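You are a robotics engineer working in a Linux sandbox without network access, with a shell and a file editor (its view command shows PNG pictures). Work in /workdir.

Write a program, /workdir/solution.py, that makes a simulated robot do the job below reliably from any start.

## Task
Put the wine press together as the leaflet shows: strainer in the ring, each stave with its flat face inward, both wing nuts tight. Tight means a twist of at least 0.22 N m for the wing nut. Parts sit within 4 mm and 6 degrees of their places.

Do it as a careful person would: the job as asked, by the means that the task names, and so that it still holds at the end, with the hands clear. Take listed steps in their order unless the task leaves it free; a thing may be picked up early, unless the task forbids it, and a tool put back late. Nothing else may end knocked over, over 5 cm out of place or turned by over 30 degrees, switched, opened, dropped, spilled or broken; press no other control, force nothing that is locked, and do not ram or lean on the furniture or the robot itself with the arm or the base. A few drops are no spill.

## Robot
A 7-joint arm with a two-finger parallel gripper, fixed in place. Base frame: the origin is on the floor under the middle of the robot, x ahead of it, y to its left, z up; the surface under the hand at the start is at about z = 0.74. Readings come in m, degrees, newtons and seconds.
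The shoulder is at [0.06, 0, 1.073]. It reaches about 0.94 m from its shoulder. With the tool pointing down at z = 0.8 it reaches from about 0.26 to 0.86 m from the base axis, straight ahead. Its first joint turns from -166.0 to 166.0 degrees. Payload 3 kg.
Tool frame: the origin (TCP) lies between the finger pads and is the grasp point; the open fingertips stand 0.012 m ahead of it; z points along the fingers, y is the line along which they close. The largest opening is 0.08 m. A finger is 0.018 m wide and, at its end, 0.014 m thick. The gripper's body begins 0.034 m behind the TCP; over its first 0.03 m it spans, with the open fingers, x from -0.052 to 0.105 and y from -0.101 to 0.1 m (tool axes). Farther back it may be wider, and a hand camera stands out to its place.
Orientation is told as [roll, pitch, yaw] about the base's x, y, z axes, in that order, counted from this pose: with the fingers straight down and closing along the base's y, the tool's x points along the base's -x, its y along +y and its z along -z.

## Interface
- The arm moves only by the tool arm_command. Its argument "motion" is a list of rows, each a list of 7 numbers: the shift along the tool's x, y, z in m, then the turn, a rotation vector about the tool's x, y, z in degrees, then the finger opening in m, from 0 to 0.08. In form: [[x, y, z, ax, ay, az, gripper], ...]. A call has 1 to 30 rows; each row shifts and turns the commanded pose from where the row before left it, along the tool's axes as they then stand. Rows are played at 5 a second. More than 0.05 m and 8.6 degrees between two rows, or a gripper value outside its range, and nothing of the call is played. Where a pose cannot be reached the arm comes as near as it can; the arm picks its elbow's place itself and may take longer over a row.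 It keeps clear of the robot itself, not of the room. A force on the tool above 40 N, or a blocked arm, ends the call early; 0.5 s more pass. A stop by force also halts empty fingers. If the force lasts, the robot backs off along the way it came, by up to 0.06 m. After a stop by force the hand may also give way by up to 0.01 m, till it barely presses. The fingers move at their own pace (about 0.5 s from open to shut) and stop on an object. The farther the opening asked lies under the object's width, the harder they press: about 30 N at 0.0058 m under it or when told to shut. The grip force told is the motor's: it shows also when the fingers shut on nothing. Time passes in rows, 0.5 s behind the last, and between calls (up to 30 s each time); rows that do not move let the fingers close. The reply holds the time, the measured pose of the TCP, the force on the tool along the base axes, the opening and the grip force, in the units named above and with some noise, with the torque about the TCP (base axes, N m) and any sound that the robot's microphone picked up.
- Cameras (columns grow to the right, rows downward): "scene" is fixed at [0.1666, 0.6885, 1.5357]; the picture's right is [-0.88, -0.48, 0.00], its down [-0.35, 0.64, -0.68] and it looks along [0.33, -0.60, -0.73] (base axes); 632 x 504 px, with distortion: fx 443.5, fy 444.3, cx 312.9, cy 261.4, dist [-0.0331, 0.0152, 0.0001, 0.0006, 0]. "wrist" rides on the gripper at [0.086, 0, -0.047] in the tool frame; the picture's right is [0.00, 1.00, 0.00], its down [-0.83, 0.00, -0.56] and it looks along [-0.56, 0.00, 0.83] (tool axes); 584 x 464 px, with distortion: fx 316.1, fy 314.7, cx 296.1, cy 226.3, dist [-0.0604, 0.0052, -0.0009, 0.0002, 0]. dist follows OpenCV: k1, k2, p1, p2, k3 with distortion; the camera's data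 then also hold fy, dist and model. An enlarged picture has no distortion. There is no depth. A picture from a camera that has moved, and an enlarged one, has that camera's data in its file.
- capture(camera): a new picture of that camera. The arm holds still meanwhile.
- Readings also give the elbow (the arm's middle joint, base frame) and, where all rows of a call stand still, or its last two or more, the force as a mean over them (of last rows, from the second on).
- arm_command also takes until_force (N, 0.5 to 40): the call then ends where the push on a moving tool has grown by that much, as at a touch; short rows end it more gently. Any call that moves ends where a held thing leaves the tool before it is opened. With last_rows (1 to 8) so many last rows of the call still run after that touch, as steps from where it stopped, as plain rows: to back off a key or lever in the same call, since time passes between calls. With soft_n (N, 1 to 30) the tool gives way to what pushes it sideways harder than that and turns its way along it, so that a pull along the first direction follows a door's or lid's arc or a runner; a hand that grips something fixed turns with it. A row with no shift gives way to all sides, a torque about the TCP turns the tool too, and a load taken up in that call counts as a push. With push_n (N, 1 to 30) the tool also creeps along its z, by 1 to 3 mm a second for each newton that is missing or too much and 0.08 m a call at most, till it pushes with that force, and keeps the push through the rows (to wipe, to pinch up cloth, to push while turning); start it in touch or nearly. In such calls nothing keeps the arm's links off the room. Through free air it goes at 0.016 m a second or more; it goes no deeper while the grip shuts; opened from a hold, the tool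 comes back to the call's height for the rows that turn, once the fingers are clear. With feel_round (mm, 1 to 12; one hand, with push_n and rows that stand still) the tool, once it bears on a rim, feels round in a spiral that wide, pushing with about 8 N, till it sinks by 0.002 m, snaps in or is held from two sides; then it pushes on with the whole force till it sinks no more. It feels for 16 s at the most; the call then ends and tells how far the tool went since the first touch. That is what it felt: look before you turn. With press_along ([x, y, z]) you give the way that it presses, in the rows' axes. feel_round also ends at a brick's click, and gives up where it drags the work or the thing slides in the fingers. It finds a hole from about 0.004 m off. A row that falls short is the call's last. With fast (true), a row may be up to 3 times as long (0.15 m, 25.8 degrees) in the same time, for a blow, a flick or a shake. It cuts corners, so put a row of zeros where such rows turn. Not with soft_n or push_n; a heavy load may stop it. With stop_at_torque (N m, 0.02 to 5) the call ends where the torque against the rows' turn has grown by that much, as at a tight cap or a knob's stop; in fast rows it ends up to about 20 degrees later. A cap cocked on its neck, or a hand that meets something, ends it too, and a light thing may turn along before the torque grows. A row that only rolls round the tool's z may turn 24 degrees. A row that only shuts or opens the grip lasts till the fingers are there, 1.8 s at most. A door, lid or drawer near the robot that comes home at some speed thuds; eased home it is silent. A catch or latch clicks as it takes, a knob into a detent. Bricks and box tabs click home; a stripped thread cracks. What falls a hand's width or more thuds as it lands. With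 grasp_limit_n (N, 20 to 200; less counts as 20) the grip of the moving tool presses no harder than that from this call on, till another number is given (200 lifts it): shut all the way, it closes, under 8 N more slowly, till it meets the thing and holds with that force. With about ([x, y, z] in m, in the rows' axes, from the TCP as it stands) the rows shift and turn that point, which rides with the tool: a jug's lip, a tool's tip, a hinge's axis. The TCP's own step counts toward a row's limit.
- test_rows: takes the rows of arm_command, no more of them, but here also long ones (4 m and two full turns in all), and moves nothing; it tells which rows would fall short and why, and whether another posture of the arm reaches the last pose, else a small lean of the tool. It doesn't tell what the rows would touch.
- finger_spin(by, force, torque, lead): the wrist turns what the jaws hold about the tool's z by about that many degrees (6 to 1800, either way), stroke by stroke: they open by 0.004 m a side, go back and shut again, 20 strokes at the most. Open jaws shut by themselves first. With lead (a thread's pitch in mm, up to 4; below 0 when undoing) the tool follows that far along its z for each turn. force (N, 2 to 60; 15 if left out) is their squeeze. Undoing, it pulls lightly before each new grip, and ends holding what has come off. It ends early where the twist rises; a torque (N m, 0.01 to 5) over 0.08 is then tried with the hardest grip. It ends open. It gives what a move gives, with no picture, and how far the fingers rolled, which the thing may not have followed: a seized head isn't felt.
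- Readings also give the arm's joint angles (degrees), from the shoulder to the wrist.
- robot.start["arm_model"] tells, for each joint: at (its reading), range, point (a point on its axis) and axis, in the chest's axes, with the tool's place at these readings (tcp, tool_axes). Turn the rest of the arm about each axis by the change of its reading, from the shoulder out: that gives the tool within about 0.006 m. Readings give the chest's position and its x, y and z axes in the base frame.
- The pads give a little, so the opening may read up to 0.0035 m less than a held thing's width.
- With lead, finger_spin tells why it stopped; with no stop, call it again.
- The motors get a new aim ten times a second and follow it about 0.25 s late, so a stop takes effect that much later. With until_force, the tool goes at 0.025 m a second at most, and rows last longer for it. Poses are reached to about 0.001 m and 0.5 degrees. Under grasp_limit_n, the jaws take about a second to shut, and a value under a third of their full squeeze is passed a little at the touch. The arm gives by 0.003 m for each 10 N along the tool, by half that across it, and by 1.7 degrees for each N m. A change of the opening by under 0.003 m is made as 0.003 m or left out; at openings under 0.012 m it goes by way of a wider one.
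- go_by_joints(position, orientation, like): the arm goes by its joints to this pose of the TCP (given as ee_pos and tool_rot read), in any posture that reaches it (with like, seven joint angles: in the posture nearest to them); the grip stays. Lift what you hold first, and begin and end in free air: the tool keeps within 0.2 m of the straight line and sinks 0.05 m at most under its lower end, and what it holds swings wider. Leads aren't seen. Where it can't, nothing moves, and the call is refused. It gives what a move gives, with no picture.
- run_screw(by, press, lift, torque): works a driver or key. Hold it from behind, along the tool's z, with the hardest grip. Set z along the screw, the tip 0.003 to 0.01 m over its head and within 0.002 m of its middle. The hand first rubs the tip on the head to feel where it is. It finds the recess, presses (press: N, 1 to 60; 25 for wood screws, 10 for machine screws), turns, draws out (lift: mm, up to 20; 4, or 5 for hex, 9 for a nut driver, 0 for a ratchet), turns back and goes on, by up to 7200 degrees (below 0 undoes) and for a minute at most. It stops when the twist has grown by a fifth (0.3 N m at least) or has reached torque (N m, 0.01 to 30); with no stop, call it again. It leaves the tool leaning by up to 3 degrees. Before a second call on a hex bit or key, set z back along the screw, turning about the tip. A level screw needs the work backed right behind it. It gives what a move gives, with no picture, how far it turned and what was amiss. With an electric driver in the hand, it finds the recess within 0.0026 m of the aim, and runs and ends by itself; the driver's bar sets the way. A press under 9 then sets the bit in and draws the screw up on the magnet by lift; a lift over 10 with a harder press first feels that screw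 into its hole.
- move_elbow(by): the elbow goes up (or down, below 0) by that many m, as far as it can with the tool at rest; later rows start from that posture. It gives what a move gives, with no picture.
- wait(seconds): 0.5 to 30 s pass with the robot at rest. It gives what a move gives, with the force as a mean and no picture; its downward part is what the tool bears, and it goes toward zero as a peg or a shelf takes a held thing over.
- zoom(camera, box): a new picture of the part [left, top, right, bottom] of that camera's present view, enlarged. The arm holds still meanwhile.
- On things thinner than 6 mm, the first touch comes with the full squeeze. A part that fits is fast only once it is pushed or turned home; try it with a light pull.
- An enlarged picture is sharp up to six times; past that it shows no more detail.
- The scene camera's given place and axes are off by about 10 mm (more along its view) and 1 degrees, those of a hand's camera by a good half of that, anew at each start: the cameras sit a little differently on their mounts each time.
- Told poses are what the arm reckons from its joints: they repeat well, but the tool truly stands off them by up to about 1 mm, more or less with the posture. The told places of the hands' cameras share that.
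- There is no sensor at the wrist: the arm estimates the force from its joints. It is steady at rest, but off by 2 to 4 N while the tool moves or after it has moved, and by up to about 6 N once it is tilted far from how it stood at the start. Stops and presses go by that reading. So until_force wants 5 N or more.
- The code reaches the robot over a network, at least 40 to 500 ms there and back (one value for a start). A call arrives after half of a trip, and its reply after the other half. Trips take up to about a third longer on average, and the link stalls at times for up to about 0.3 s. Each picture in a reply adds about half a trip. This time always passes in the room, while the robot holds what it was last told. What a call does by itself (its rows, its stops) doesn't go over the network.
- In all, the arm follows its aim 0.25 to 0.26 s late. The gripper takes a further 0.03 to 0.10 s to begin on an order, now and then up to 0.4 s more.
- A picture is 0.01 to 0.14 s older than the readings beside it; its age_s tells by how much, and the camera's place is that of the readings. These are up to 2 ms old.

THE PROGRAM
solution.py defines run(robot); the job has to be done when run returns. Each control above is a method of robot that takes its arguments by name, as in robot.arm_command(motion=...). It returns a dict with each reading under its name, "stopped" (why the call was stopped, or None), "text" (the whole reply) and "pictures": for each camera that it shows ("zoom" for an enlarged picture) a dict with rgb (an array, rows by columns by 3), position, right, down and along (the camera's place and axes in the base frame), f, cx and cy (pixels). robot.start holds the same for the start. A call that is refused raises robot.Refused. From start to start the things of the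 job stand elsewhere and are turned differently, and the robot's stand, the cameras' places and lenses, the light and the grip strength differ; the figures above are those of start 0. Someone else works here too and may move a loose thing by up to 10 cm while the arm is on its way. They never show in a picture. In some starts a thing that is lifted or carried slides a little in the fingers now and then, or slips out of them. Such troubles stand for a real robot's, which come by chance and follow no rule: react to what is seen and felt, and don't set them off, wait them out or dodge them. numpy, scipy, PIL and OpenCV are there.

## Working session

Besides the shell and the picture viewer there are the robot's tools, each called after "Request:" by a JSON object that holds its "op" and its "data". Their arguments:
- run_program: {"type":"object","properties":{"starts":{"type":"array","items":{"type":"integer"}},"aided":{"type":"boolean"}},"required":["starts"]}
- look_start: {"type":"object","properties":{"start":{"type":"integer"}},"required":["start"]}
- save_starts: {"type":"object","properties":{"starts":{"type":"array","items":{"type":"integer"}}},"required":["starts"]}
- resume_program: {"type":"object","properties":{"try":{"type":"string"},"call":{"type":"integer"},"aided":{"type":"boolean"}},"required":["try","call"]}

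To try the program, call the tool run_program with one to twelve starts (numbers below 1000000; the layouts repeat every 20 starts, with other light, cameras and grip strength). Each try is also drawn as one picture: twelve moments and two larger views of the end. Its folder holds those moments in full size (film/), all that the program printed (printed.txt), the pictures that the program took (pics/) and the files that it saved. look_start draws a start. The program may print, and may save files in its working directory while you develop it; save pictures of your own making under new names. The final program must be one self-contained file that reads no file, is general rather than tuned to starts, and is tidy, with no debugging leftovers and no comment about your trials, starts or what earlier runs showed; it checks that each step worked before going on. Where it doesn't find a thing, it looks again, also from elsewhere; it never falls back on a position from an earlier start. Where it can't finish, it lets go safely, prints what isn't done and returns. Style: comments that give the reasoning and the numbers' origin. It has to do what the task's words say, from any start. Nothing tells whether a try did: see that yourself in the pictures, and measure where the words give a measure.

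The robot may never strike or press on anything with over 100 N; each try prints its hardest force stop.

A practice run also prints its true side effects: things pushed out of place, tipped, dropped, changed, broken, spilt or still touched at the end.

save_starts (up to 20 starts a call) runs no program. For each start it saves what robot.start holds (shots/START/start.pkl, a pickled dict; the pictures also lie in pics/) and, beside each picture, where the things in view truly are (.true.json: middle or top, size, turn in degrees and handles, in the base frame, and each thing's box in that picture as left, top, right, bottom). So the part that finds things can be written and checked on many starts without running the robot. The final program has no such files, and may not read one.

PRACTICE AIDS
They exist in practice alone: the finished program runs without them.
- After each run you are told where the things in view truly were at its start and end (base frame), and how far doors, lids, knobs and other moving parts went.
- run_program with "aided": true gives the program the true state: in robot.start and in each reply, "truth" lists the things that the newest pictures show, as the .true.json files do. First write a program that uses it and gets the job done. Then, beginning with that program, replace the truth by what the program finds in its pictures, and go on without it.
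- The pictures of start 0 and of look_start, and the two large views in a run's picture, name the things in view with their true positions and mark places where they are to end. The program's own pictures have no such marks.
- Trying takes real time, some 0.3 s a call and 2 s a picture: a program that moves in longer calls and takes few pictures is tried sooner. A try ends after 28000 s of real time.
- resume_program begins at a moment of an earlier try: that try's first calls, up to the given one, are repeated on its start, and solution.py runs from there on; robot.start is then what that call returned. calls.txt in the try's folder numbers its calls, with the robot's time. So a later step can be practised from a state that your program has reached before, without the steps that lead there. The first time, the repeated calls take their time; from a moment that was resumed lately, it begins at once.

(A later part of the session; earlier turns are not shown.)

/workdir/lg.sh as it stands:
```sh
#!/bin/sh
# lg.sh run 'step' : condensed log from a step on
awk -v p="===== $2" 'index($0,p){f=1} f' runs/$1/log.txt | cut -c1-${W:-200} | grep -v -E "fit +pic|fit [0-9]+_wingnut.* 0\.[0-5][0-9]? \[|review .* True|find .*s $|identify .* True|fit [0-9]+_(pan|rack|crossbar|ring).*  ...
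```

```bash
cd /workdir; ./lg.sh 037_start26 "wing nut 2 0" | cut -c1-220 | head -150
```

```text
1494.6 ===== wing nut 2 0
1494.6   choose 0.3s cost 0 open 0.054 [[0.66, 86.23, -33.93, 2.24]]
1501.3   fit 692_wingnut pic 237  0.82 [ 0.5 -0.7  0.1][ 0.3 -0.5  3.2] [[ 0.7155 -0.0369  0.7495] yaw 148.5 lean 90.2]
1501.3   fit 693_wingnut pic 237  0.86 [-0.2 -0.2  0. ][ 0.2 -0.1 -1.2] [[ 0.7148 -0.0365  0.7494] yaw 148.8 lean 90.1]
1501.3   fit 694_wingnut pic 237  0.76 [ 0.1 -0.4  0. ][ 0.5 -0.6  5.1] [[ 0.7151 -0.0367  0.7494] yaw 148.2 lean 90.2]
1501.3   fit 696_wingnut pic 237  0.85 [-1.4 -0.4  0.1][ 0.1 -3.1  3.5] [[ 0.7157 -0.037   0.7502] yaw 149.1 lean 90.2]
1501.3   fit 697_wingnut pic 237  0.84 [-2.3  0.1  0. ][-0.9 -3.2 -0.7] [[ 0.7148 -0.0365  0.7502] yaw 148.8 lean 90.1]
1501.3   fit 698_wingnut pic 237  0.75 [-2.  -0.1  0. ][ 1.3 -3.8  4.6] [[ 0.7151 -0.0367  0.7502] yaw 148.2 lean 90.2]
1501.3   choose 4.4s cost 16 open 0.058 [[0.67, 60.35, -26.14, 14.88], [0.51, 80.24, 31.54, -5.42]]
1509.7   fit 709_wingnut pic 239  0.85 [ 1.2 -0.5 -0.1][-0.3  0.4  3.1] [[ 0.716  -0.037   0.7493] yaw 149.3 lean 89.7]
1509.7   fit 710_wingnut pic 239  0.84 [ 0.3 -0.1 -0.1][-0.5  0.  -1. ] [[ 0.7151 -0.0366  0.7493] yaw 148.9 lean 89.6]
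1509.7   fit 711_wingnut pic 239  0.72 [ 0.7 -0.3 -0.1][-0.4 -0.7  5.3] [[ 0.7155 -0.0368  0.7493] yaw 148.2 lean 89.5]
1521.2   fit 712_wingnut pic 240  0.69 [-0.2  1.7 -1.4][-6.3 -0.5  4.9] [[ 0.7159 -0.0354  0.7479] yaw 149.0 lean 83.5]
1521.2   fit 713_wingnut pic 240  0.85 [-1.   0.8 -0.1][-0.1 -0.1 -0.1] [[ 0.7151 -0.0363  0.7492] yaw 149.2 lean 89.7]
1526.1   feel False left [ 0.1 -0.3  0.4] | p [ 0.7265 -0.0167  0.7567] pol [ 60. -26.  15.] F [-1.1, 0.8, -1.2] T [0.09, -0.08, 0.03] w 0.0581 
1529.0   grip 0.0 34.6 | p [ 0.7266 -0.0166  0.7568] pol [ 61. -26.  14.] F [-0.5, 0.5, -1.8] T [0.21, -0.08, -0.08] w 0.0439 
1530.5 take wing nut 19s 
1530.5   choose 0.9s cost 10 open 0.050 [[0.51, 80.39, 31.6, -5.61]]
1532.8   STOP 17 {} | p [ 0.7256 -0.0157  0.9538] pol [ 60. -26.  14.] F [0.4, 0.3, -2.6] T [0.12, 0.02, 0.03] w 0.0 stopped in row 4: the held thing left the tool; th
1532.8 !! bring the arm did not get to its aim (stopped in row 4: the held thing left the tool; the commanded pose is now the measured one)
1532.8 !! set_in the arm did not get to its aim (stopped in row 4: the held thing left the tool; the commanded pose is now the measured one)
1532.8 !! set_down the arm did not get to its aim (stopped in row 4: the held thing left the tool; the commanded pose is now the measured one)
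1535.8 recover  2s 
1535.8 ===== wing nut 2 1
1535.8   choose 0.2s cost 0 open 0.000 [[0.66, 86.22, -33.93, 2.24]]
1540.0 identify wing nut 4s False
1540.0 identify wing nut 4s False
1540.0 identify wing nut 4s False
1540.0   choose 0.6s cost 8 open 0.000 [[0.59, -0.07, 0.02, 19.0]]
1546.3   choose 1.2s cost 0 open 0.000 [[0.68, 86.32, -33.93, 2.18]]
1554.0   fit 726_wingnut pic 243  0.87 [ 1.4 -1.9 -0.1][-0.5 -4.5  2.5] [[ 0.7468 -0.0666  0.7545] yaw -123.4 lean 117.5]
1554.0   choose 8.8s cost 128 open 0.058 [[0.68, 151.6, -10.24, -18.94], [0.51, -70.09, -5.64, -2.04], [0.51, -70.0, 28.19, 10.26]]
1566.5   fit 741_wingnut pic 245  0.86 [-0.2 -0.4 -0. ][-0.  -0.   0.3] [[ 0.7466 -0.067   0.7545] yaw -123.5 lean 117.5]
1577.3   fit 742_wingnut pic 246  0.9 [ 0.2  0.3 -0.2][-0.3  0.2  0.3] [[ 0.7467 -0.0667  0.7543] yaw -123.4 lean 117.2]
1581.9   feel False left [ 0.6 -0.4 -0.2] | p [ 0.7344 -0.0586  0.7563] pol [152. -10. -19.] F [0.8, 0.1, -0.3] T [0.28, -0.1, -0.3] w 0.058 
1584.9   grip 0.0 34.6 | p [ 0.7345 -0.0588  0.7565] pol [152. -10. -19.] F [0.4, 1.0, -0.9] T [0.17, 0.04, -0.19] w 0.0448 
1586.3 take wing nut 22s 
1586.3   choose 0.7s cost 100 open 0.051 [[0.51, 19.84, 1.86, -5.81], [0.51, 20.0, -10.26, 28.19]]
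1594.8   fit 743_wingnut pic 247 HELD 0.84 [ 0.3  0.7 -1.1][ 1.  -0.1 -0.4] [[0.5515 0.0837 1.0309] yaw 120.2 lean 90.9]
1594.8   fit 746_wingnut pic 247 HELD 0.83 [ 0.3  0.7 -1.1][ 1.  -0.  -0.4] [[0.5515 0.0837 1.0309] yaw 120.2 lean 90.9]
1594.8   fit 752_wingnut pic 247 HELD 0.84 [ 1.5  1.3 -3.3][-9.1  0.1 -0.3] [[0.5515 0.0836 1.0309] yaw 120.4 lean 90.8]
1594.8   fit 755_wingnut pic 247 HELD 0.86 [-1.1 -0.2  0.8][10.8  0.2  0. ] [[0.5515 0.0836 1.0309] yaw 120.5 lean 90.7]
1594.8   fit 758_wingnut pic 247 HELD 0.86 [ 2.4  2.  -5.9][-19.4  -0.7  -0.5] [[0.5516 0.0839 1.0307] yaw 119.6 lean 90.5]
1594.8 bring  13s 
1609.5   feel False left [0.3 0.9 0.2] | p [0.5611 0.0866 0.7669] pol [20.  2. -7.] F [1.2, 0.2, -0.9] T [0.21, 0.0, -0.14] w 0.0448 
1610.8   fit 765_wingnut pic 249 HELD 0.83 [-0.4 -0.2  0.7][-0.1 -0.  -0.1] [[0.5508 0.0813 0.7577] yaw 119.8 lean 89.9]
1610.8   fit 768_wingnut pic 249 HELD 0.85 [-0.6 -0.3  0.8][-0.1 -0.2 -0.2] [[0.5506 0.0811 0.7578] yaw 119.6 lean 89.8]
1610.8   fit 771_wingnut pic 249 HELD 0.62 [ 0.1  0.7 11.4][1.2 0.6 1.9] [[0.5527 0.0828 0.7565] yaw 120.4 lean 91.2]
1610.8   fit 774_wingnut pic 249 HELD 0.85 [ 1.1  0.6 -1.5][-10.3   0.3   0.1] [[0.5509 0.0813 0.7576] yaw 120.0 lean 89.7]
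1610.8   fit 777_wingnut pic 249 HELD 0.84 [-2.3 -1.2  2.5][ 9.8 -0.2 -0.3] [[0.5506 0.0811 0.7578] yaw 119.6 lean 89.8]
1610.8   fit 783_wingnut pic 249 HELD 0.63 [-3.  -1.5  2.9][16.3 -0.4  0.1] [[0.5517 0.082  0.7567] yaw 119.5 lean 86.3]
1616.2   feel False left [-0.1  0.2 -1.3] | p [0.5619 0.0875 0.7587] pol [20.  2. -7.] F [-1.5, -0.7, -0.1] T [0.27, -0.15, -0.16] w 0.0448 
1617.4 set_in  33s 
1620.0   grip 0.057 0.0 | p [0.5616 0.0871 0.7577] pol [20.  2. -6.] F [-0.8, 1.1, -2.1] T [0.17, -0.17, -0.28] w 0.0569 
1621.6 let_go  3s 
1621.6   choose 0.3s cost 0 open 0.057 [[0.51, 85.11, -33.88, 2.9]]
1628.9   fit 786_wingnut pic 250  0.78 [-2.3  1.8  0. ][0.3 0.4 1.7] [[0.5492 0.0839 0.7494] yaw 120.2 lean 90.2]
1628.9   fit 787_wingnut pic 250  0.74 [-2.8  2.4  0.2][ 0.9 -0.   0.3] [[0.5487 0.0845 0.7496] yaw 119.8 lean 90.8]
1628.9   fit 788_wingnut pic 250  0.88 [-2.4  1.8  0.2][0.8 0.4 1.4] [[0.5491 0.0839 0.7496] yaw 120.1 lean 90.8]
1628.9   fit 790_wingnut pic 250  0.74 [-1.4  1.3 -0. ][ 0.1 -5.1  1.6] [[0.5493 0.0839 0.7502] yaw 120.2 lean 90.2]
1628.9   fit 791_wingnut pic 250  0.75 [-1.9  1.8  0.1][-0.9 -5.2  0.8] [[0.5488 0.0845 0.7503] yaw 119.9 lean 90.8]
1628.9   fit 792_wingnut pic 250  0.9 [-1.6  1.3  0.2][ 2.5 -5.   1. ] [[0.5491 0.0839 0.7504] yaw 120.1 lean 90.9]
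1628.9 set_down wing nut 64s 
1628.9   choose 3.9s cost 10 open 0.058 [[0.51, 19.36, -13.56, 38.59], [0.51, 80.3, 21.69, -3.71]]
1637.7   fit 803_wingnut pic 252  0.68 [-0.   1.1 -0.1][-0.4 -1.  -3. ] [[0.5491 0.085  0.7503] yaw 118.8 lean 90.5]
1637.7   fit 804_wingnut pic 252  0.63 [-0.1 -0.1  0.7][ 3.4 -0.3  0.1] [[0.549  0.0839 0.7511] yaw 119.2 lean 94.2]
1637.7   fit 805_wingnut pic 252  0.8 [ 0.7 -0.1 -0.2][-0.7 -0.1  1.4] [[0.5498 0.0838 0.7502] yaw 120.0 lean 90.2]
1649.2   fit 806_wingnut pic 253  0.66 [-0.5  1.5 -0.3][-1.2 -0.2 -4.5] [[0.5493 0.0853 0.7499] yaw 119.7 lean 89.0]
1649.2   fit 807_wingnut pic 253  0.64 [ 0.8 -0.2 -0.7][-2.8  2.5  3. ] [[0.5506 0.0836 0.7495] yaw 122.6 lean 86.8]
1649.2   fit 808_wingnut pic 253  0.83 [-0.   0.4 -0.5][-0.4  0.   0.5] [[0.5497 0.0842 0.7497] yaw 120.1 lean 89.8]
1654.2   feel False left [0.3 0.1 0.2] | p [0.566  0.0937 0.7562] pol [ 20. -14.  38.] F [-0.3, 0.0, -0.8] T [0.4, 0.05, -0.01] w 0.0569 
1657.3   grip 0.0 35.2 | p [0.566  0.0937 0.7563] pol [ 20. -14.  38.] F [-0.3, 0.2, -0.6] T [0.39, 0.04, 0.01] w 0.0441 
1658.7 take wing nut 21s 
1658.7   choose 0.7s cost 10 open 0.050 [[0.51, 140.09, 14.14, 16.77]]
1667.2   fit 809_wingnut pic 254 HELD 0.72 [-1.4  0.2 -0.7][0.7 0.2 1.1] [[0.5656 0.086  1.0261] yaw -118.8 lean 28.8]
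1667.2   fit 810_wingnut pic 254 HELD 0.6 [ 0.2 -1.4 -0.2][ 0.5  0.5 -1.4] [[0.5673 0.0844 1.0267] yaw -104.9 lean 28.5]
1667.2   fit 811_wingnut pic 254 HELD 0.83 [-0.3 -0.3 -0.3][0.5 0.2 1.2] [[0.5667 0.0856 1.0265] yaw -134.7 lean 28.7]
1667.2   fit 812_wingnut pic 254 HELD 0.73 [-1.5  0.2 -0.7][0.8 0.1 1.4] [[0.5655 0.0861 1.0261] yaw -118.5 lean 28.9]
1667.2   fit 813_wingnut pic 254 HELD 0.65 [-2.4 -0.3 -1. ][ 1.5  0.9 -0.7] [[0.5647 0.0855 1.0259] yaw -104.1 lean 29.3]
1667.2   fit 814_wingnut pic 254 HELD 0.83 [-0.4 -0.2 -0.3][0.5 0.2 1.2] [[0.5666 0.0856 1.0265] yaw -134.7 lean 28.7]
1667.2   fit 815_wingnut pic 254 HELD 0.64 [-0.9  0.2  8.6][-2.1  1.3  0.2] [[0.5623 0.0882 1.0243] yaw -119.1 lean 26.1]
1667.2   fit 818_wingnut pic 254 HELD 0.73 [-4.9  2.1 -1.7][-9.2  0.3  1.7] [[0.565  0.0862 1.026 ] yaw -118.3 lean 29.0]
1667.2   fit 819_wingnut pic 254 HELD 0.6 [-4.7  1.9 -1.6][-8.7  3.4  0.6] [[0.5652 0.086  1.0261] yaw -103.2 lean 28.8]
1667.2   fit 820_wingnut pic 254 HELD 0.82 [-3.2  1.4 -1.1][-9.  -2.7  1.2] [[0.5667 0.0856 1.0265] yaw -134.7 lean 28.7]
1667.2   fit 821_wingnut pic 254 HELD 0.69 [ 3.3 -3.4  2.3][-1.1 -0.6  0.9] [[0.5673 0.0841 1.0289] yaw -119.2 lean 17.1]
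1667.2   fit 823_wingnut pic 254 HELD 0.85 [ 2.4 -1.9 -0.2][10.1  3.2  1.4] [[0.5664 0.0857 1.0264] yaw -134.5 lean 28.7]
1667.2   fit 824_wingnut pic 254 HELD 0.73 [-7.3  3.6 -3. ][-19.1   0.5   1.6] [[0.5654 0.0861 1.0261] yaw -118.3 lean 29.0]
1667.2   fit 826_wingnut pic 254 HELD 0.67 [-4.4  2.4 -1.6][-13.8  -4.    3.1] [[0.5683 0.0849 1.0275] yaw -132.3 lean 33.8]
1667.2   fit 827_wingnut pic 254 HELD 0.6 [ 4.8 -4.6  1.6][ 2.3 -1.4  1.2] [[0.5659 0.0846 1.0286] yaw -118.9 lean 10.6]
1667.2   fit 828_wingnut pic 254 HELD 0.63 [ 6.2 -6.   2.1][ 2.1 -4.  -0.6] [[0.5672 0.0833 1.029 ] yaw -103.2 lean 11.8]
1667.2 bring  13s 
1681.7   feel False left [-0.1 -0.8  0.5] | p [0.5653 0.0881 0.7716] pol [140.  15.  17.] F [0.2, -0.6, -1.5] T [0.35, -0.01, -0.24] w 0.0439 
1682.8   fit 831_wingnut pic 256 HELD 0.75 [-1.4  0.7 -0.1][-0.   0.3  0.5] [[0.5659 0.0871 0.7517] yaw -119.8 lean 27.8]
1682.8   fit 832_wingnut pic 256 HELD 0.6 [-1.7  0.8 -0.2][ 0.1  0.7 -1.1] [[0.5656 0.0872 0.7516] yaw -104.9 lean 27.7]
1682.8   fit 833_wingnut pic 256 HELD 0.83 [-0.4  0.3  0.2][-0.3 -0.1  1. ] [[0.5669 0.0867 0.752 ] yaw -135.5 lean 27.5]
1682.8   fit 834_wingnut pic 256 HELD 0.62 [-3.5  1.7  0.4][-7.6  1.9 -0.5] [[0.5638 0.0881 0.7521] yaw -120.0 lean 20.3]
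1682.8   fit 835_wingnut pic 256 HELD 0.61 [ 2.5 -2.9  3.4][-11.3   2.1  -1.4] [[0.5697 0.0835 0.7551] yaw -104.8 lean 16.4]
1682.8   fit 836_wingnut pic 256 HELD 0.83 [-0.4  0.3  0.2][-0.3 -0.   1. ] [[0.5669 0.0867 0.752 ] yaw -135.4 lean 27.5]
1682.8   fit 839_wingnut pic 256 HELD 0.76 [ 2.  -1.4 10.8][ 0.2 -0.1  1.1] [[0.5653 0.0874 0.7515] yaw -135.4 lean 27.9]
1682.8   fit 840_wingnut pic 256 HELD 0.71 [-5.  3. -1.][-9.5  0.6 -2.4] [[0.5652 0.0876 0.7515] yaw -122.0 lean 28.4]
1682.8   fit 842_wingnut pic 256 HELD 0.79 [-3.9  2.3 -0.7][-9.8 -2.9  1.4] [[0.5664 0.087  0.7518] yaw -135.0 lean 27.6]
1682.8   fit 843_wingnut pic 256 HELD 0.67 [-1.6 -0.1  1. ][-2.2 -0.   0.9] [[0.5626 0.0881 0.7526] yaw -119.5 lean 15.6]
1682.8   fit 844_wingnut pic 256 HELD 0.61 [ 1.1 -2.6  2.1][-6.9  0.3 -0.8] [[0.5654 0.0856 0.7537] yaw -103.8 lean 11.3]
1682.8   fit 845_wingnut pic 256 HELD 0.82 [ 2.7 -1.5  0.4][9.2 2.9 1. ] [[0.5669 0.0867 0.752 ] yaw -135.4 lean 27.5]
1682.8   fit 847_wingnut pic 256 HELD 0.6 [-7.8  4.4 -2.3][-18.6   6.8  -0.2] [[0.5653 0.0874 0.7515] yaw -104.1 lean 28.0]
1682.8   fit 848_wingnut pic 256 HELD 0.79 [-7.   4.1 -2.1][-19.2  -5.7   2.1] [[0.5661 0.0871 0.7517] yaw -134.4 lean 27.8]
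1682.8   fit 849_wingnut pic 256 HELD 0.65 [ 4.9 -4.   1.9][ 1.7 -0.7  1.2] [[0.5661 0.086  0.754 ] yaw -119.2 lean 9.5]
1682.8   fit 850_wingnut pic 256 HELD 0.62 [ 4.5 -4.7  1.9][ 0.9 -2.9 -0.8] [[0.5658 0.0852 0.754 ] yaw -103.7 lean 9.9]
1682.8   fit 851_wingnut pic 256 HELD 0.63 [-1.  -0.3  0.7][ 2.4 -2.3  2.6] [[0.5602 0.0896 0.7528] yaw -135.9 lean 9.9]
1687.9   feel False left [-0.4  0.5 -1.7] | p [0.5659 0.0866 0.7646] pol [140.  14.  17.] F [1.2, -1.2, 2.3] T [0.43, 0.22, 0.02] w 0.0439 
1689.1 set_in  33s 
1691.4   grip 0.056 0.0 | p [0.5658 0.0867 0.7627] pol [140.  14.  17.] F [1.9, -0.1, -0.1] T [0.34, 0.13, -0.08] w 0.056 
1693.0 let_go  3s 
1693.0   choose 0.3s cost 0 open 0.056 [[0.51, 85.11, -33.88, 2.9]]
1700.2   fit 853_wingnut pic 257  0.84 [-0.4  0.  -0. ][ 0.   0.  -2.1] [[0.5695 0.0838 0.7406] yaw -138.3 lean 0.0]
1700.2 set_down wing nut 63s 
1700.2   choose 3.0s cost 0 open 0.058 [[0.52, 122.58, 16.85, 10.77], [0.63, 132.22, 14.81, 13.44]]
1708.7   fit 863_wingnut pic 259  0.7 [ 0.4  0.  -0. ][0.  0.  0.1] [[0.5699 0.0838 0.7406] yaw -138.2 lean 0.0]
1719.3   fit 864_wingnut pic 260  0.8 [-0.1  0.2 -0.4][ 0.   0.  -0.4] [[0.5699 0.084  0.7402] yaw -138.6 lean 0.0]
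1724.1   feel False left [ 0.7 -0.   0.4] | p [0.5707 0.0824 0.7639] pol [122.  17.  11.] F [0.3, -0.8, -0.3] T [0.34, -0.07, -0.04] w 0.059 
1727.2   grip 0.0 34.8 | p [0.5708 0.0823 0.764 ] pol [122.  17.  11.] F [0.4, -0.8, -0.3] T [0.34, -0.06, -0.01] w 0.0452 
1728.8 take wing nut 22s 
1728.8   choose 0.7s cost 0 open 0.051 [[0.63, 132.28, 14.87, 13.52]]
1735.5   fit 868_wingnut pic 261 HELD 0.83 [-0.2 -0.1 -7.3][ 1.2 -0.   0.7] [[0.534  0.4185 1.0146] yaw -45.7 lean 1.2]
1735.5   fit 869_wingnut pic 261 HELD 0.67 [-0.2 -0.4 -7.4][ 1.1 -0.5 -1. ] [[0.534  0.4181 1.0145] yaw -29.4 lean 1.3]
1735.5   fit 870_wingnut pic 261 HELD 0.6 [-0.1 -0.1 -7.3][1.2 0.2 1. ] [[0.534  0.4185 1.0146] yaw -63.4 lean 1.2]
1735.5   fit 871_wingnut pic 261 HELD 0.83 [2.8 2.8 3.9][ 1.1 -0.1  0.9] [[0.534  0.4184 1.0145] yaw -45.5 lean 1.2]
1735.5   fit 872_wingnut pic 261 HELD 0.67 [2.7 2.4 3.8][ 1.  -0.5 -0.6] [[0.5339 0.4181 1.0144] yaw -29.0 lean 1.2]
1735.5   fit 873_wingnut pic 261 HELD 0.6 [2.8 2.8 3.9][1.2 0.1 1.5] [[0.534  0.4184 1.0146] yaw -62.9 lean 1.3]
1735.5   fit 874_wingnut pic 261 HELD 0.83 [-3.3 -3.  -7.4][-8.8  0.1  0.5] [[0.5339 0.4184 1.0145] yaw -45.9 lean 1.2]
1735.5   fit 875_wingnut pic 261 HELD 0.68 [-3.3 -3.4 -7.5][-8.5  2.4 -0.5] [[0.5339 0.418  1.0144] yaw -28.9 lean 1.3]
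1735.5   fit 877_wingnut pic 261 HELD 0.82 [ 2.8  2.7 -8. ][11.2 -0.1  0.3] [[0.534  0.4184 1.0146] yaw -46.1 lean 1.2]
1735.5   fit 888_stud pic 264  0.75 [-0.7 -0.3  0. ][-0. -0.  0.] [[0.5344 0.418  0.9358] yaw -136.7 lean 0.0]
1735.5 bring  14s 
1742.6   STOP 11 {} | p [0.5363 0.4194 0.9974] pol [182.  -1.  21.] F [0.9, -0.7, -1.5] T [0.3, 0.11, -0.15] w 0.0351 stopped in row 7: the held thing left the tool; th
1742.6 !! set_in the arm did not get to its aim (stopped in row 7: the held thing left the tool; the commanded pose is now the measured one)
1745.6 recover  2s 
1745.6 ===== wing nut 2 2
1745.6   choose 0.2s cost 0 open 0.000 [[0.59, 147.9, -18.07, -28.8]]
1750.0 identify wing nut 4s False
1750.0 identify wing nut 4s False
1750.0 identify wing nut 4s False
1750.0   choose 0.4s cost 8 open 0.000 [[0.56, -0.08, 0.03, 19.0]]
1757.4   choose 1.3s cost 0 open 0.000 [[0.48, 27.35, -15.62, 30.2]]
1763.7 identify wing nut 4s False
1763.7 identify wing nut 4s False
1763.7 identify wing nut 4s False
1763.7   choose 0.4s cost 0 open 0.000 [[0.69, -86.36, 33.93, 2.16]]
1770.3 identify wing nut 4s False
1770.3 identify wing nut 4s False
```

```bash
cd /workdir; mkdir -p bak/ctx9; cp src/*.py bak/ctx9/; cat src/a_geometry.py
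```

```text
"""Assemble the wine press as its leaflet shows.

Order of the leaflet: ring into the pan, strainer into the ring, twice six staves,
hoop, crossbar, two wing nuts.

Every part is found by its colour and outline in a picture laid flat on the table, and
then measured by fitting a model of its edges to an enlarged wrist picture.  The same
fit tells how a part hangs in the fingers and whether it sits in its place afterwards.

Lengths are in metres and angles in degrees.  Poses are 4 x 4 matrices.  The sizes of the
parts were measured in enlarged pictures, those of the hand come from the robot's data.
"""
import contextlib
import copy
import functools
import heapq
import itertools

import cv2
import numpy as np
from scipy.optimize import least_squares
from scipy.spatial.transform import Rotation

# ---------------------------------------------------------------------------- poses

UP = np.array([0.0, 0.0, 1.0])


def by_merit(trial):
    """The key by which (merit, pose) pairs are compared."""
    return trial[0]


def shift(x=0.0, y=0.0, z=0.0):
    T = np.eye(4)
    T[:3, 3] = x, y, z
    return T


def turn(x=0.0, y=0.0, z=0.0):
    """Rotation by a rotation vector."""
    T = np.eye(4)
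    T[:3, :3] = cv2.Rodrigues(np.radians([x, y, z]))[0]
    return T


def step(d):
    """Six numbers, a shift and a rotation vector, as a pose."""
    return shift(*d[:3]) @ turn(*d[3:6])


def as_step(T):
    return np.r_[T[:3, 3], Rotation.from_matrix(T[:3, :3]).as_rotvec(degrees=True)]


def inv(T):
    return np.linalg.inv(T)


def apply(T, points):
    return np.asarray(points) @ T[:3, :3].T + T[:3, 3]


def at(T):
    return T[:3, 3].copy()


def norm(v):
    return np.linalg.norm(v, axis=-1)


def bearing(v):
    return np.degrees(np.arctan2(v[1], v[0]))


def heading(angle):
    """The level unit vector of a bearing."""
    a = np.radians(angle)
    return np.array([np.cos(a), np.sin(a), 0 * a]).T


def yaw_of(T):
    return bearing(T[:3, 0])


def lean_of(T):
    return np.degrees(np.arccos(np.clip(T[2, 2], -1, 1)))


def wrap(angle, period=360.0):
    return (angle + period / 2) % period - period / 2


def level(position, yaw=0.0):
    return shift(*position) @ turn(z=yaw)


def swung(T, point, angle):
    """A pose turned about the vertical through a point."""
    return level(point, angle) @ shift(*-point) @ T


def hand_down(position, yaw, pitch=0.0):
    """Tool pose with the fingers down.  The camera is on the side opposite to yaw; a
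    positive pitch lifts it, and at 34 degrees it looks straight down."""
    return level(position, yaw) @ turn(y=pitch) @ turn(y=180)


# --------------------------------------------------------------------------- shapes

SKIN = 0.0002   # solids shrink by this in sight tests, so that they do not hide their own edges


def steps(a, b, spacing):
    return np.linspace(a, b, 2 + int(np.max(np.abs(b - a)) / spacing))


def line_points(a, b, spacing, wanted=0):
    """Points along a line, with its direction.  To have as many as wanted they may be four times as close."""
    n = max(2, int(norm(b - a) / spacing), min(wanted, int(4 * norm(b - a) / spacing)))
    share = (np.arange(n) + 1) / (n + 1)
    return np.c_[a + np.outer(share, b - a), np.tile((b - a) / norm(b - a), (n, 1))]


class Shape:
    """A profile drawn out along z.  edges says which of its edges show in pictures
    ("all", "top" or None); a shape that is not solid hides nothing."""

    def __init__(self, z0, z1, pose, edges, solid):
        self.z0, self.z1, self.edges, self.solid = z0, z1, edges, solid
        self.pose = np.eye(4) if pose is None else pose

    def heights(self):
        return {"all": (self.z0, self.z1), "top": (self.z1,)}[self.edges]

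    def between_ends(self, P, D):
        """The stretch of each ray P + t D, 0 < t < 1, between the shape's two ends."""
        ends = (np.array([[self.z0 + SKIN], [self.z1 - SKIN]]) - P[:, 2]) / (D[:, 2] + 1e-12)
        return np.maximum(ends.min(0), 0), np.minimum(ends.max(0), 1)

    def distance(self, P):
        """Signed distance of points; beside corners it errs on the small side."""
        side = self.profile_distance(P[..., :2])
        end = np.maximum(self.z0 - P[..., 2], P[..., 2] - self.z1)
        return np.hypot(np.maximum(side, 0), np.maximum(end, 0)) + np.minimum(np.maximum(side, end), 0)

    def surface(self, spacing):
        """Points all over the surface, in the axes of the part that the shape belongs to."""
        rim = self.rim(spacing)
        spans = [steps(lo, hi, spacing) for lo, hi in zip(rim.min(0), rim.max(0))]
        face = np.array(list(itertools.product(*spans)))
        face = face[self.profile_distance(face) < -0.001]
        layers = [(rim, z) for z in steps(self.z0, self.z1, spacing)] + [(face, self.z0), (face, self.z1)]
        return apply(self.pose, np.vstack([np.c_[xy, np.full(len(xy), z)] for xy, z in layers]))


class Prism(Shape):
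    """Corners run anticlockwise; a solid prism has to be convex.  wanted is the number of points
    for short edges that are to have a say beside the long ones."""

    def __init__(self, corners, z0, z1, pose=None, edges="all", solid=True, wanted=0):
        super().__init__(z0, z1, pose, edges, solid)
        self.corners, self.wanted = np.array(corners, float), wanted
        sides = np.roll(self.corners, -1, 0) - self.corners
        self.normals = sides[:, ::-1] * [1, -1] / norm(sides)[:, None]
        self.offsets = (self.normals * self.corners).sum(1)

    def profile_distance(self, xy):
        return (xy @ self.normals.T - self.offsets).max(-1)

    def rim(self, spacing):
        return np.vstack([steps(a, b, spacing)[1:] for a, b in zip(self.corners, np.roll(self.corners, -1, 0))])

    def blocks(self, P, D):
        first, last = self.between_ends(P, D)
        rate = D[:, :2] @ self.normals.T + 1e-12
        cross = (self.offsets - SKIN - P[:, :2] @ self.normals.T) / rate
        return (np.maximum(first, np.where(rate < 0, cross, 0).max(1))
                < np.minimum(last, np.where(rate > 0, cross, 1).min(1)))

    def outline(self, eye, spacing):
        lines = []
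        for a, b in zip(self.corners, np.roll(self.corners, -1, 0)):
            lines += [(np.r_[a, z], np.r_[b, z]) for z in self.heights()]
            if self.edges == "all":
                lines.append((np.r_[a, self.z0], np.r_[a, self.z1]))
        return np.vstack([line_points(a, b, spacing, self.wanted) for a, b in lines])


class Tube(Shape):
    def __init__(self, inner, outer, z0, z1, pose=None, edges="all", solid=True):
        super().__init__(z0, z1, pose, edges, solid)
        self.inner, self.outer = inner, outer

    def profile_distance(self, xy):
        r = norm(xy)
        return np.maximum(r - self.outer, self.inner - r) if self.inner else r - self.outer

    def rim(self, spacing):
        angles = np.linspace(0, 360, max(8, int(2 * np.pi * self.outer / spacing)), endpoint=False)
        return self.outer * heading(angles)[:, :2]

    def blocks(self, P, D):
        first, last = self.between_ends(P, D)
        speed = (D[:, :2] ** 2).sum(1) + 1e-12
        nearest = np.clip(-(P[:, :2] * D[:, :2]).sum(1) / speed, first, last)
        r_first, r_near, r_last = (norm(P[:, :2] + t[:, None] * D[:, :2]) for t in (first, nearest, last))
        return (first < last) & (r_near < self.outer - SKIN) & (np.maximum(r_first, r_last) > self.inner + SKIN)

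    def outline(self, eye, spacing):
        rows = []
        for r, z in itertools.product([r for r in (self.inner, self.outer) if r], self.heights()):
            a = np.linspace(0, 2 * np.pi, max(12, int(2 * np.pi * r / spacing)), endpoint=False)
            rows.append(np.c_[r * np.cos(a), r * np.sin(a), z + 0 * a, -np.sin(a), np.cos(a), 0 * a])
        if self.edges == "all" and norm(eye[:2]) > 1.5 * self.outer:
            for side in (-1, 1):   # the two lines where the sight grazes the mantle
                a = np.arctan2(eye[1], eye[0]) + side * np.arccos(self.outer / norm(eye[:2]))
                xy = self.outer * np.array([np.cos(a), np.sin(a)])
                rows.append(line_points(np.r_[xy, self.z0], np.r_[xy, self.z1], spacing))
        return np.vstack(rows)


def box(x0, x1, y0, y1, z0, z1, **options):
    return Prism([(x0, y0), (x1, y0), (x1, y1), (x0, y1)], z0, z1, **options)


def place(shapes, pose):
    """A body: a list of (shape, the shape's pose)."""
    return [(shape, pose @ shape.pose) for shape in shapes]


def moved(body, T):
    return [(shape, T @ pose) for shape, pose in body]


def surface(shapes, spacing=0.007):
    """The spacing is under the width of the thinnest things that stand about: studs and handle."""
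    return np.vstack([shape.surface(spacing) for shape in shapes if shape.solid])


def hidden(points, eye, body):
    out = np.zeros(len(points), bool)
    for shape, pose in body:
        if shape.solid:
            back = inv(pose)
            P = apply(back, points)
            out |= shape.blocks(P, apply(back, eye) - P)
    return out


def distance(points, body):
    return np.min([shape.distance(apply(inv(pose), points)) for shape, pose in body if shape.solid],
                  axis=0, initial=np.inf)


# ---------------------------------------------------------------------------- parts
# A part's origin is the middle of its underside, with z up as it sits in the press.

SIDEWAYS = turn(x=90)   # for profiles drawn in x and z

# Pan: x runs through the posts, and the spout is at -y.
PAN_FLOOR, PAN_RIM, POST_X, POST_SHOULDER, STUD_TOP = 0.045, 0.0577, 0.104, 0.172, 0.196
SPOUT = (0.0, -0.095, 0.042)
PAN = [Tube(0.0818, 0.0871, 0.036, PAN_RIM, edges="top"), Tube(0, 0.085, 0.0, PAN_FLOOR, edges=None),
       box(-0.006, 0.006, -0.11, -0.085, 0.025, 0.05, edges=None)]
for half in (turn(), turn(z=180)):
    PAN += [box(0.085, 0.117, -0.0125, 0.0125, 0.036, 0.0485, pose=half, edges="top"),
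            Tube(0, 0.007, 0.047, POST_SHOULDER, pose=half @ shift(POST_X)),
            Tube(0, 0.004, POST_SHOULDER - 0.001, STUD_TOP - 0.001, pose=half @ shift(POST_X), edges=None),
            Tube(0, 0.003, POST_SHOULDER, STUD_TOP, pose=half @ shift(POST_X), edges="top")]
    for corner in (half @ turn(z=45), half @ turn(z=135)):   # a foot, and a lug that centres the ring
        PAN += [box(0.06, 0.1, -0.008, 0.008, 0, 0.036, pose=corner, edges=None),
                box(0.0695, 0.076, -0.005, 0.005, 0.04, PAN_RIM, pose=corner, edges=None)]
STUD = [Tube(0, 0.004, -0.009, -0.001), Tube(0, 0.003, -0.002, 0, edges="top")]   # from its tip down

# Ring: twelve slots, the first on x.  Of bright metal only the top face shows, since the
# sides mirror the table.
RING_IN, RING_OUT, RING_HEIGHT, SLOT_RADIUS, SLOT_FLOOR = 0.0473, 0.068, 0.02, 0.057, 0.004
SLOTS = [turn(z=30 * k) @ shift(SLOT_RADIUS, 0, SLOT_FLOOR) for k in range(12)]
RING = [Tube(RING_IN, RING_OUT, 0, RING_HEIGHT, edges="top")]
RING += [box(-0.00516, 0.00516, -0.01216, 0.01216, 0, RING_HEIGHT - SLOT_FLOOR, pose=slot, edges="top", solid=False)
         for slot in SLOTS]

KNOB_TOP = 0.032
STRAINER = [Tube(0, 0.0463, 0, 0.004, edges="top"), Tube(0, 0.0045, 0.003, 0.019, edges=None),
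            Tube(0, 0.009, 0.018, KNOB_TOP, edges="top")]

# Stave: the flat face is at -x; the other face is stepped back alike at both ends.
STAVE_LENGTH, TENON, HOOP_STEP = 0.105, 0.016, 0.089
STAVE = [box(-0.005, 0.005, -0.0119, 0.0119, 0, STAVE_LENGTH, edges=None),
         box(0, 0.008, -0.0119, 0.0119, TENON, HOOP_STEP, edges=None),
         Prism([(-0.005, 0), (0.005, 0), (0.005, TENON), (0.008, TENON), (0.008, HOOP_STEP), (0.005, HOOP_STEP),
                (0.005, STAVE_LENGTH), (-0.005, STAVE_LENGTH)], -0.0119, 0.0119, SIDEWAYS, solid=False, wanted=10)]
OTHER_END_UP = shift(z=STAVE_LENGTH) @ turn(x=180)

RACK_TOP = 0.0217
RACK_HOLES = [shift(0.052 * (i - 1), 0.056 * (j - 1.5), 0.006) for i in range(3) for j in range(4)]
RACK = [box(-0.072, 0.072, -0.1092, 0.1092, 0, RACK_TOP)]
RACK += [box(-0.0055, 0.0055, -0.0125, 0.0125, 0, RACK_TOP - 0.006, pose=hole, edges="top", solid=False)
         for hole in RACK_HOLES]

# Hoop: its inner edges are chamfered.
HOOP_IN, HOOP_OUT, HOOP_HEIGHT = 0.0635, 0.0684, 0.018
HOOP = [Tube(0.0647, HOOP_OUT, 0, HOOP_HEIGHT), Tube(HOOP_IN, 0.066, 0.002, HOOP_HEIGHT - 0.002, edges=None)]

# Crossbar with its pressing plate, spindle and handle; the bar and the handle run along x.
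BAR_BOTTOM, BAR_TOP, HANDLE_HEIGHT = 0.032, 0.046, 0.118
ALONG_HANDLE = shift(z=HANDLE_HEIGHT) @ turn(y=90)
CROSSBAR = [box(-0.118, 0.118, -0.015, 0.015, BAR_BOTTOM, BAR_TOP), Tube(0, 0.049, 0, 0.011, edges="top"),
            Tube(0, 0.012, 0.01, 0.058, edges=None), Tube(0, 0.006, 0.05, 0.11, edges=None),
            Tube(0, 0.01, 0.106, 0.126, edges="top"), Tube(0, 0.004, -0.05, 0.05, pose=ALONG_HANDLE, edges=None),
            Tube(0, 0.007, 0.047, 0.065, pose=ALONG_HANDLE), Tube(0, 0.007, -0.065, -0.047, pose=ALONG_HANDLE)]
CROSSBAR += [Tube(0, 0.0048, 0, BAR_TOP, pose=shift(x), edges="top", solid=False) for x in (-POST_X, POST_X)]

# Wing nut: the wings lie in x and z.  Their outer edges are parallel, which makes a grip.
HUB_RADIUS, HUB_HEIGHT, WING_REACH, WING_MIDDLE, WING_HALF = 0.0096, 0.012, 0.0228, 0.018, 0.0022
WING = [(0.008, 0.002), (0.0139, 0.004), (0.0229, 0.0142), (0.0227, 0.0216), (0.019, 0.0249), (0.012, 0.0219),
        (0.008, 0.012)]
NUT = [Tube(0.004, HUB_RADIUS, 0, HUB_HEIGHT)]
NUT += [Prism(WING, -WING_HALF, WING_HALF, pose=half @ SIDEWAYS) for half in (turn(), turn(z=180))]

# The leaflet's stands, 0.415 m wide and 0.265 m tall, with x running back from the foot.  The printed
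# side leans back by 0.14 m, the blank side by 0.04 m; each gets 15 mm of margin.
STAND_FOOT = [box(0, 0.12, -0.2075, 0.2075, 0, 0.01)]
BEHIND_FOOT = [box(0.12, 1, -1, 1, 0, 0.01)]
STANDS = {printed: [Prism([(-0.015, 0), (0.2, 0), (0.2, 0.28), (setback - 0.015, 0.28)], -0.222, 0.222, pose=SIDEWAYS)]
          for printed, setback in ((True, 0.14), (False, 0.04))}

FINGERTIP = 0.012   # ahead of the TCP


def hand_shapes(opening):
    """The hand in tool axes: fingers, body, the housing at -x, the camera, the wrist."""
    shapes = []
    for half in (turn(), turn(z=180)):
        shapes += [box(-0.009, 0.009, opening / 2, opening / 2 + 0.014, -0.008, FINGERTIP, pose=half),
                   box(-0.011, 0.011, opening / 2 + 0.006, opening / 2 + 0.028, -0.036, -0.007, pose=half)]
    return shapes + [box(-0.0175, 0.0175, -0.101, 0.101, -0.055, -0.034),
                     box(-0.028, 0.028, -0.101, 0.101, -0.105, -0.055),
                     box(-0.052, -0.02, -0.025, 0.025, -0.1, -0.045),
                     box(0.07, 0.105, -0.02, 0.02, -0.07, -0.034), box(0.02, 0.08, -0.008, 0.008, -0.09, -0.055),
                     Tube(0, 0.05, -0.26, -0.1)]


@functools.cache
def finger_points(opening):
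    return surface(hand_shapes(opening)[:4])


@functools.cache
def hand_points(opening):
    shapes = hand_shapes(opening)
    return np.vstack([finger_points(opening), surface(shapes[4:-1]), surface(shapes[-1:], 0.015)])
```

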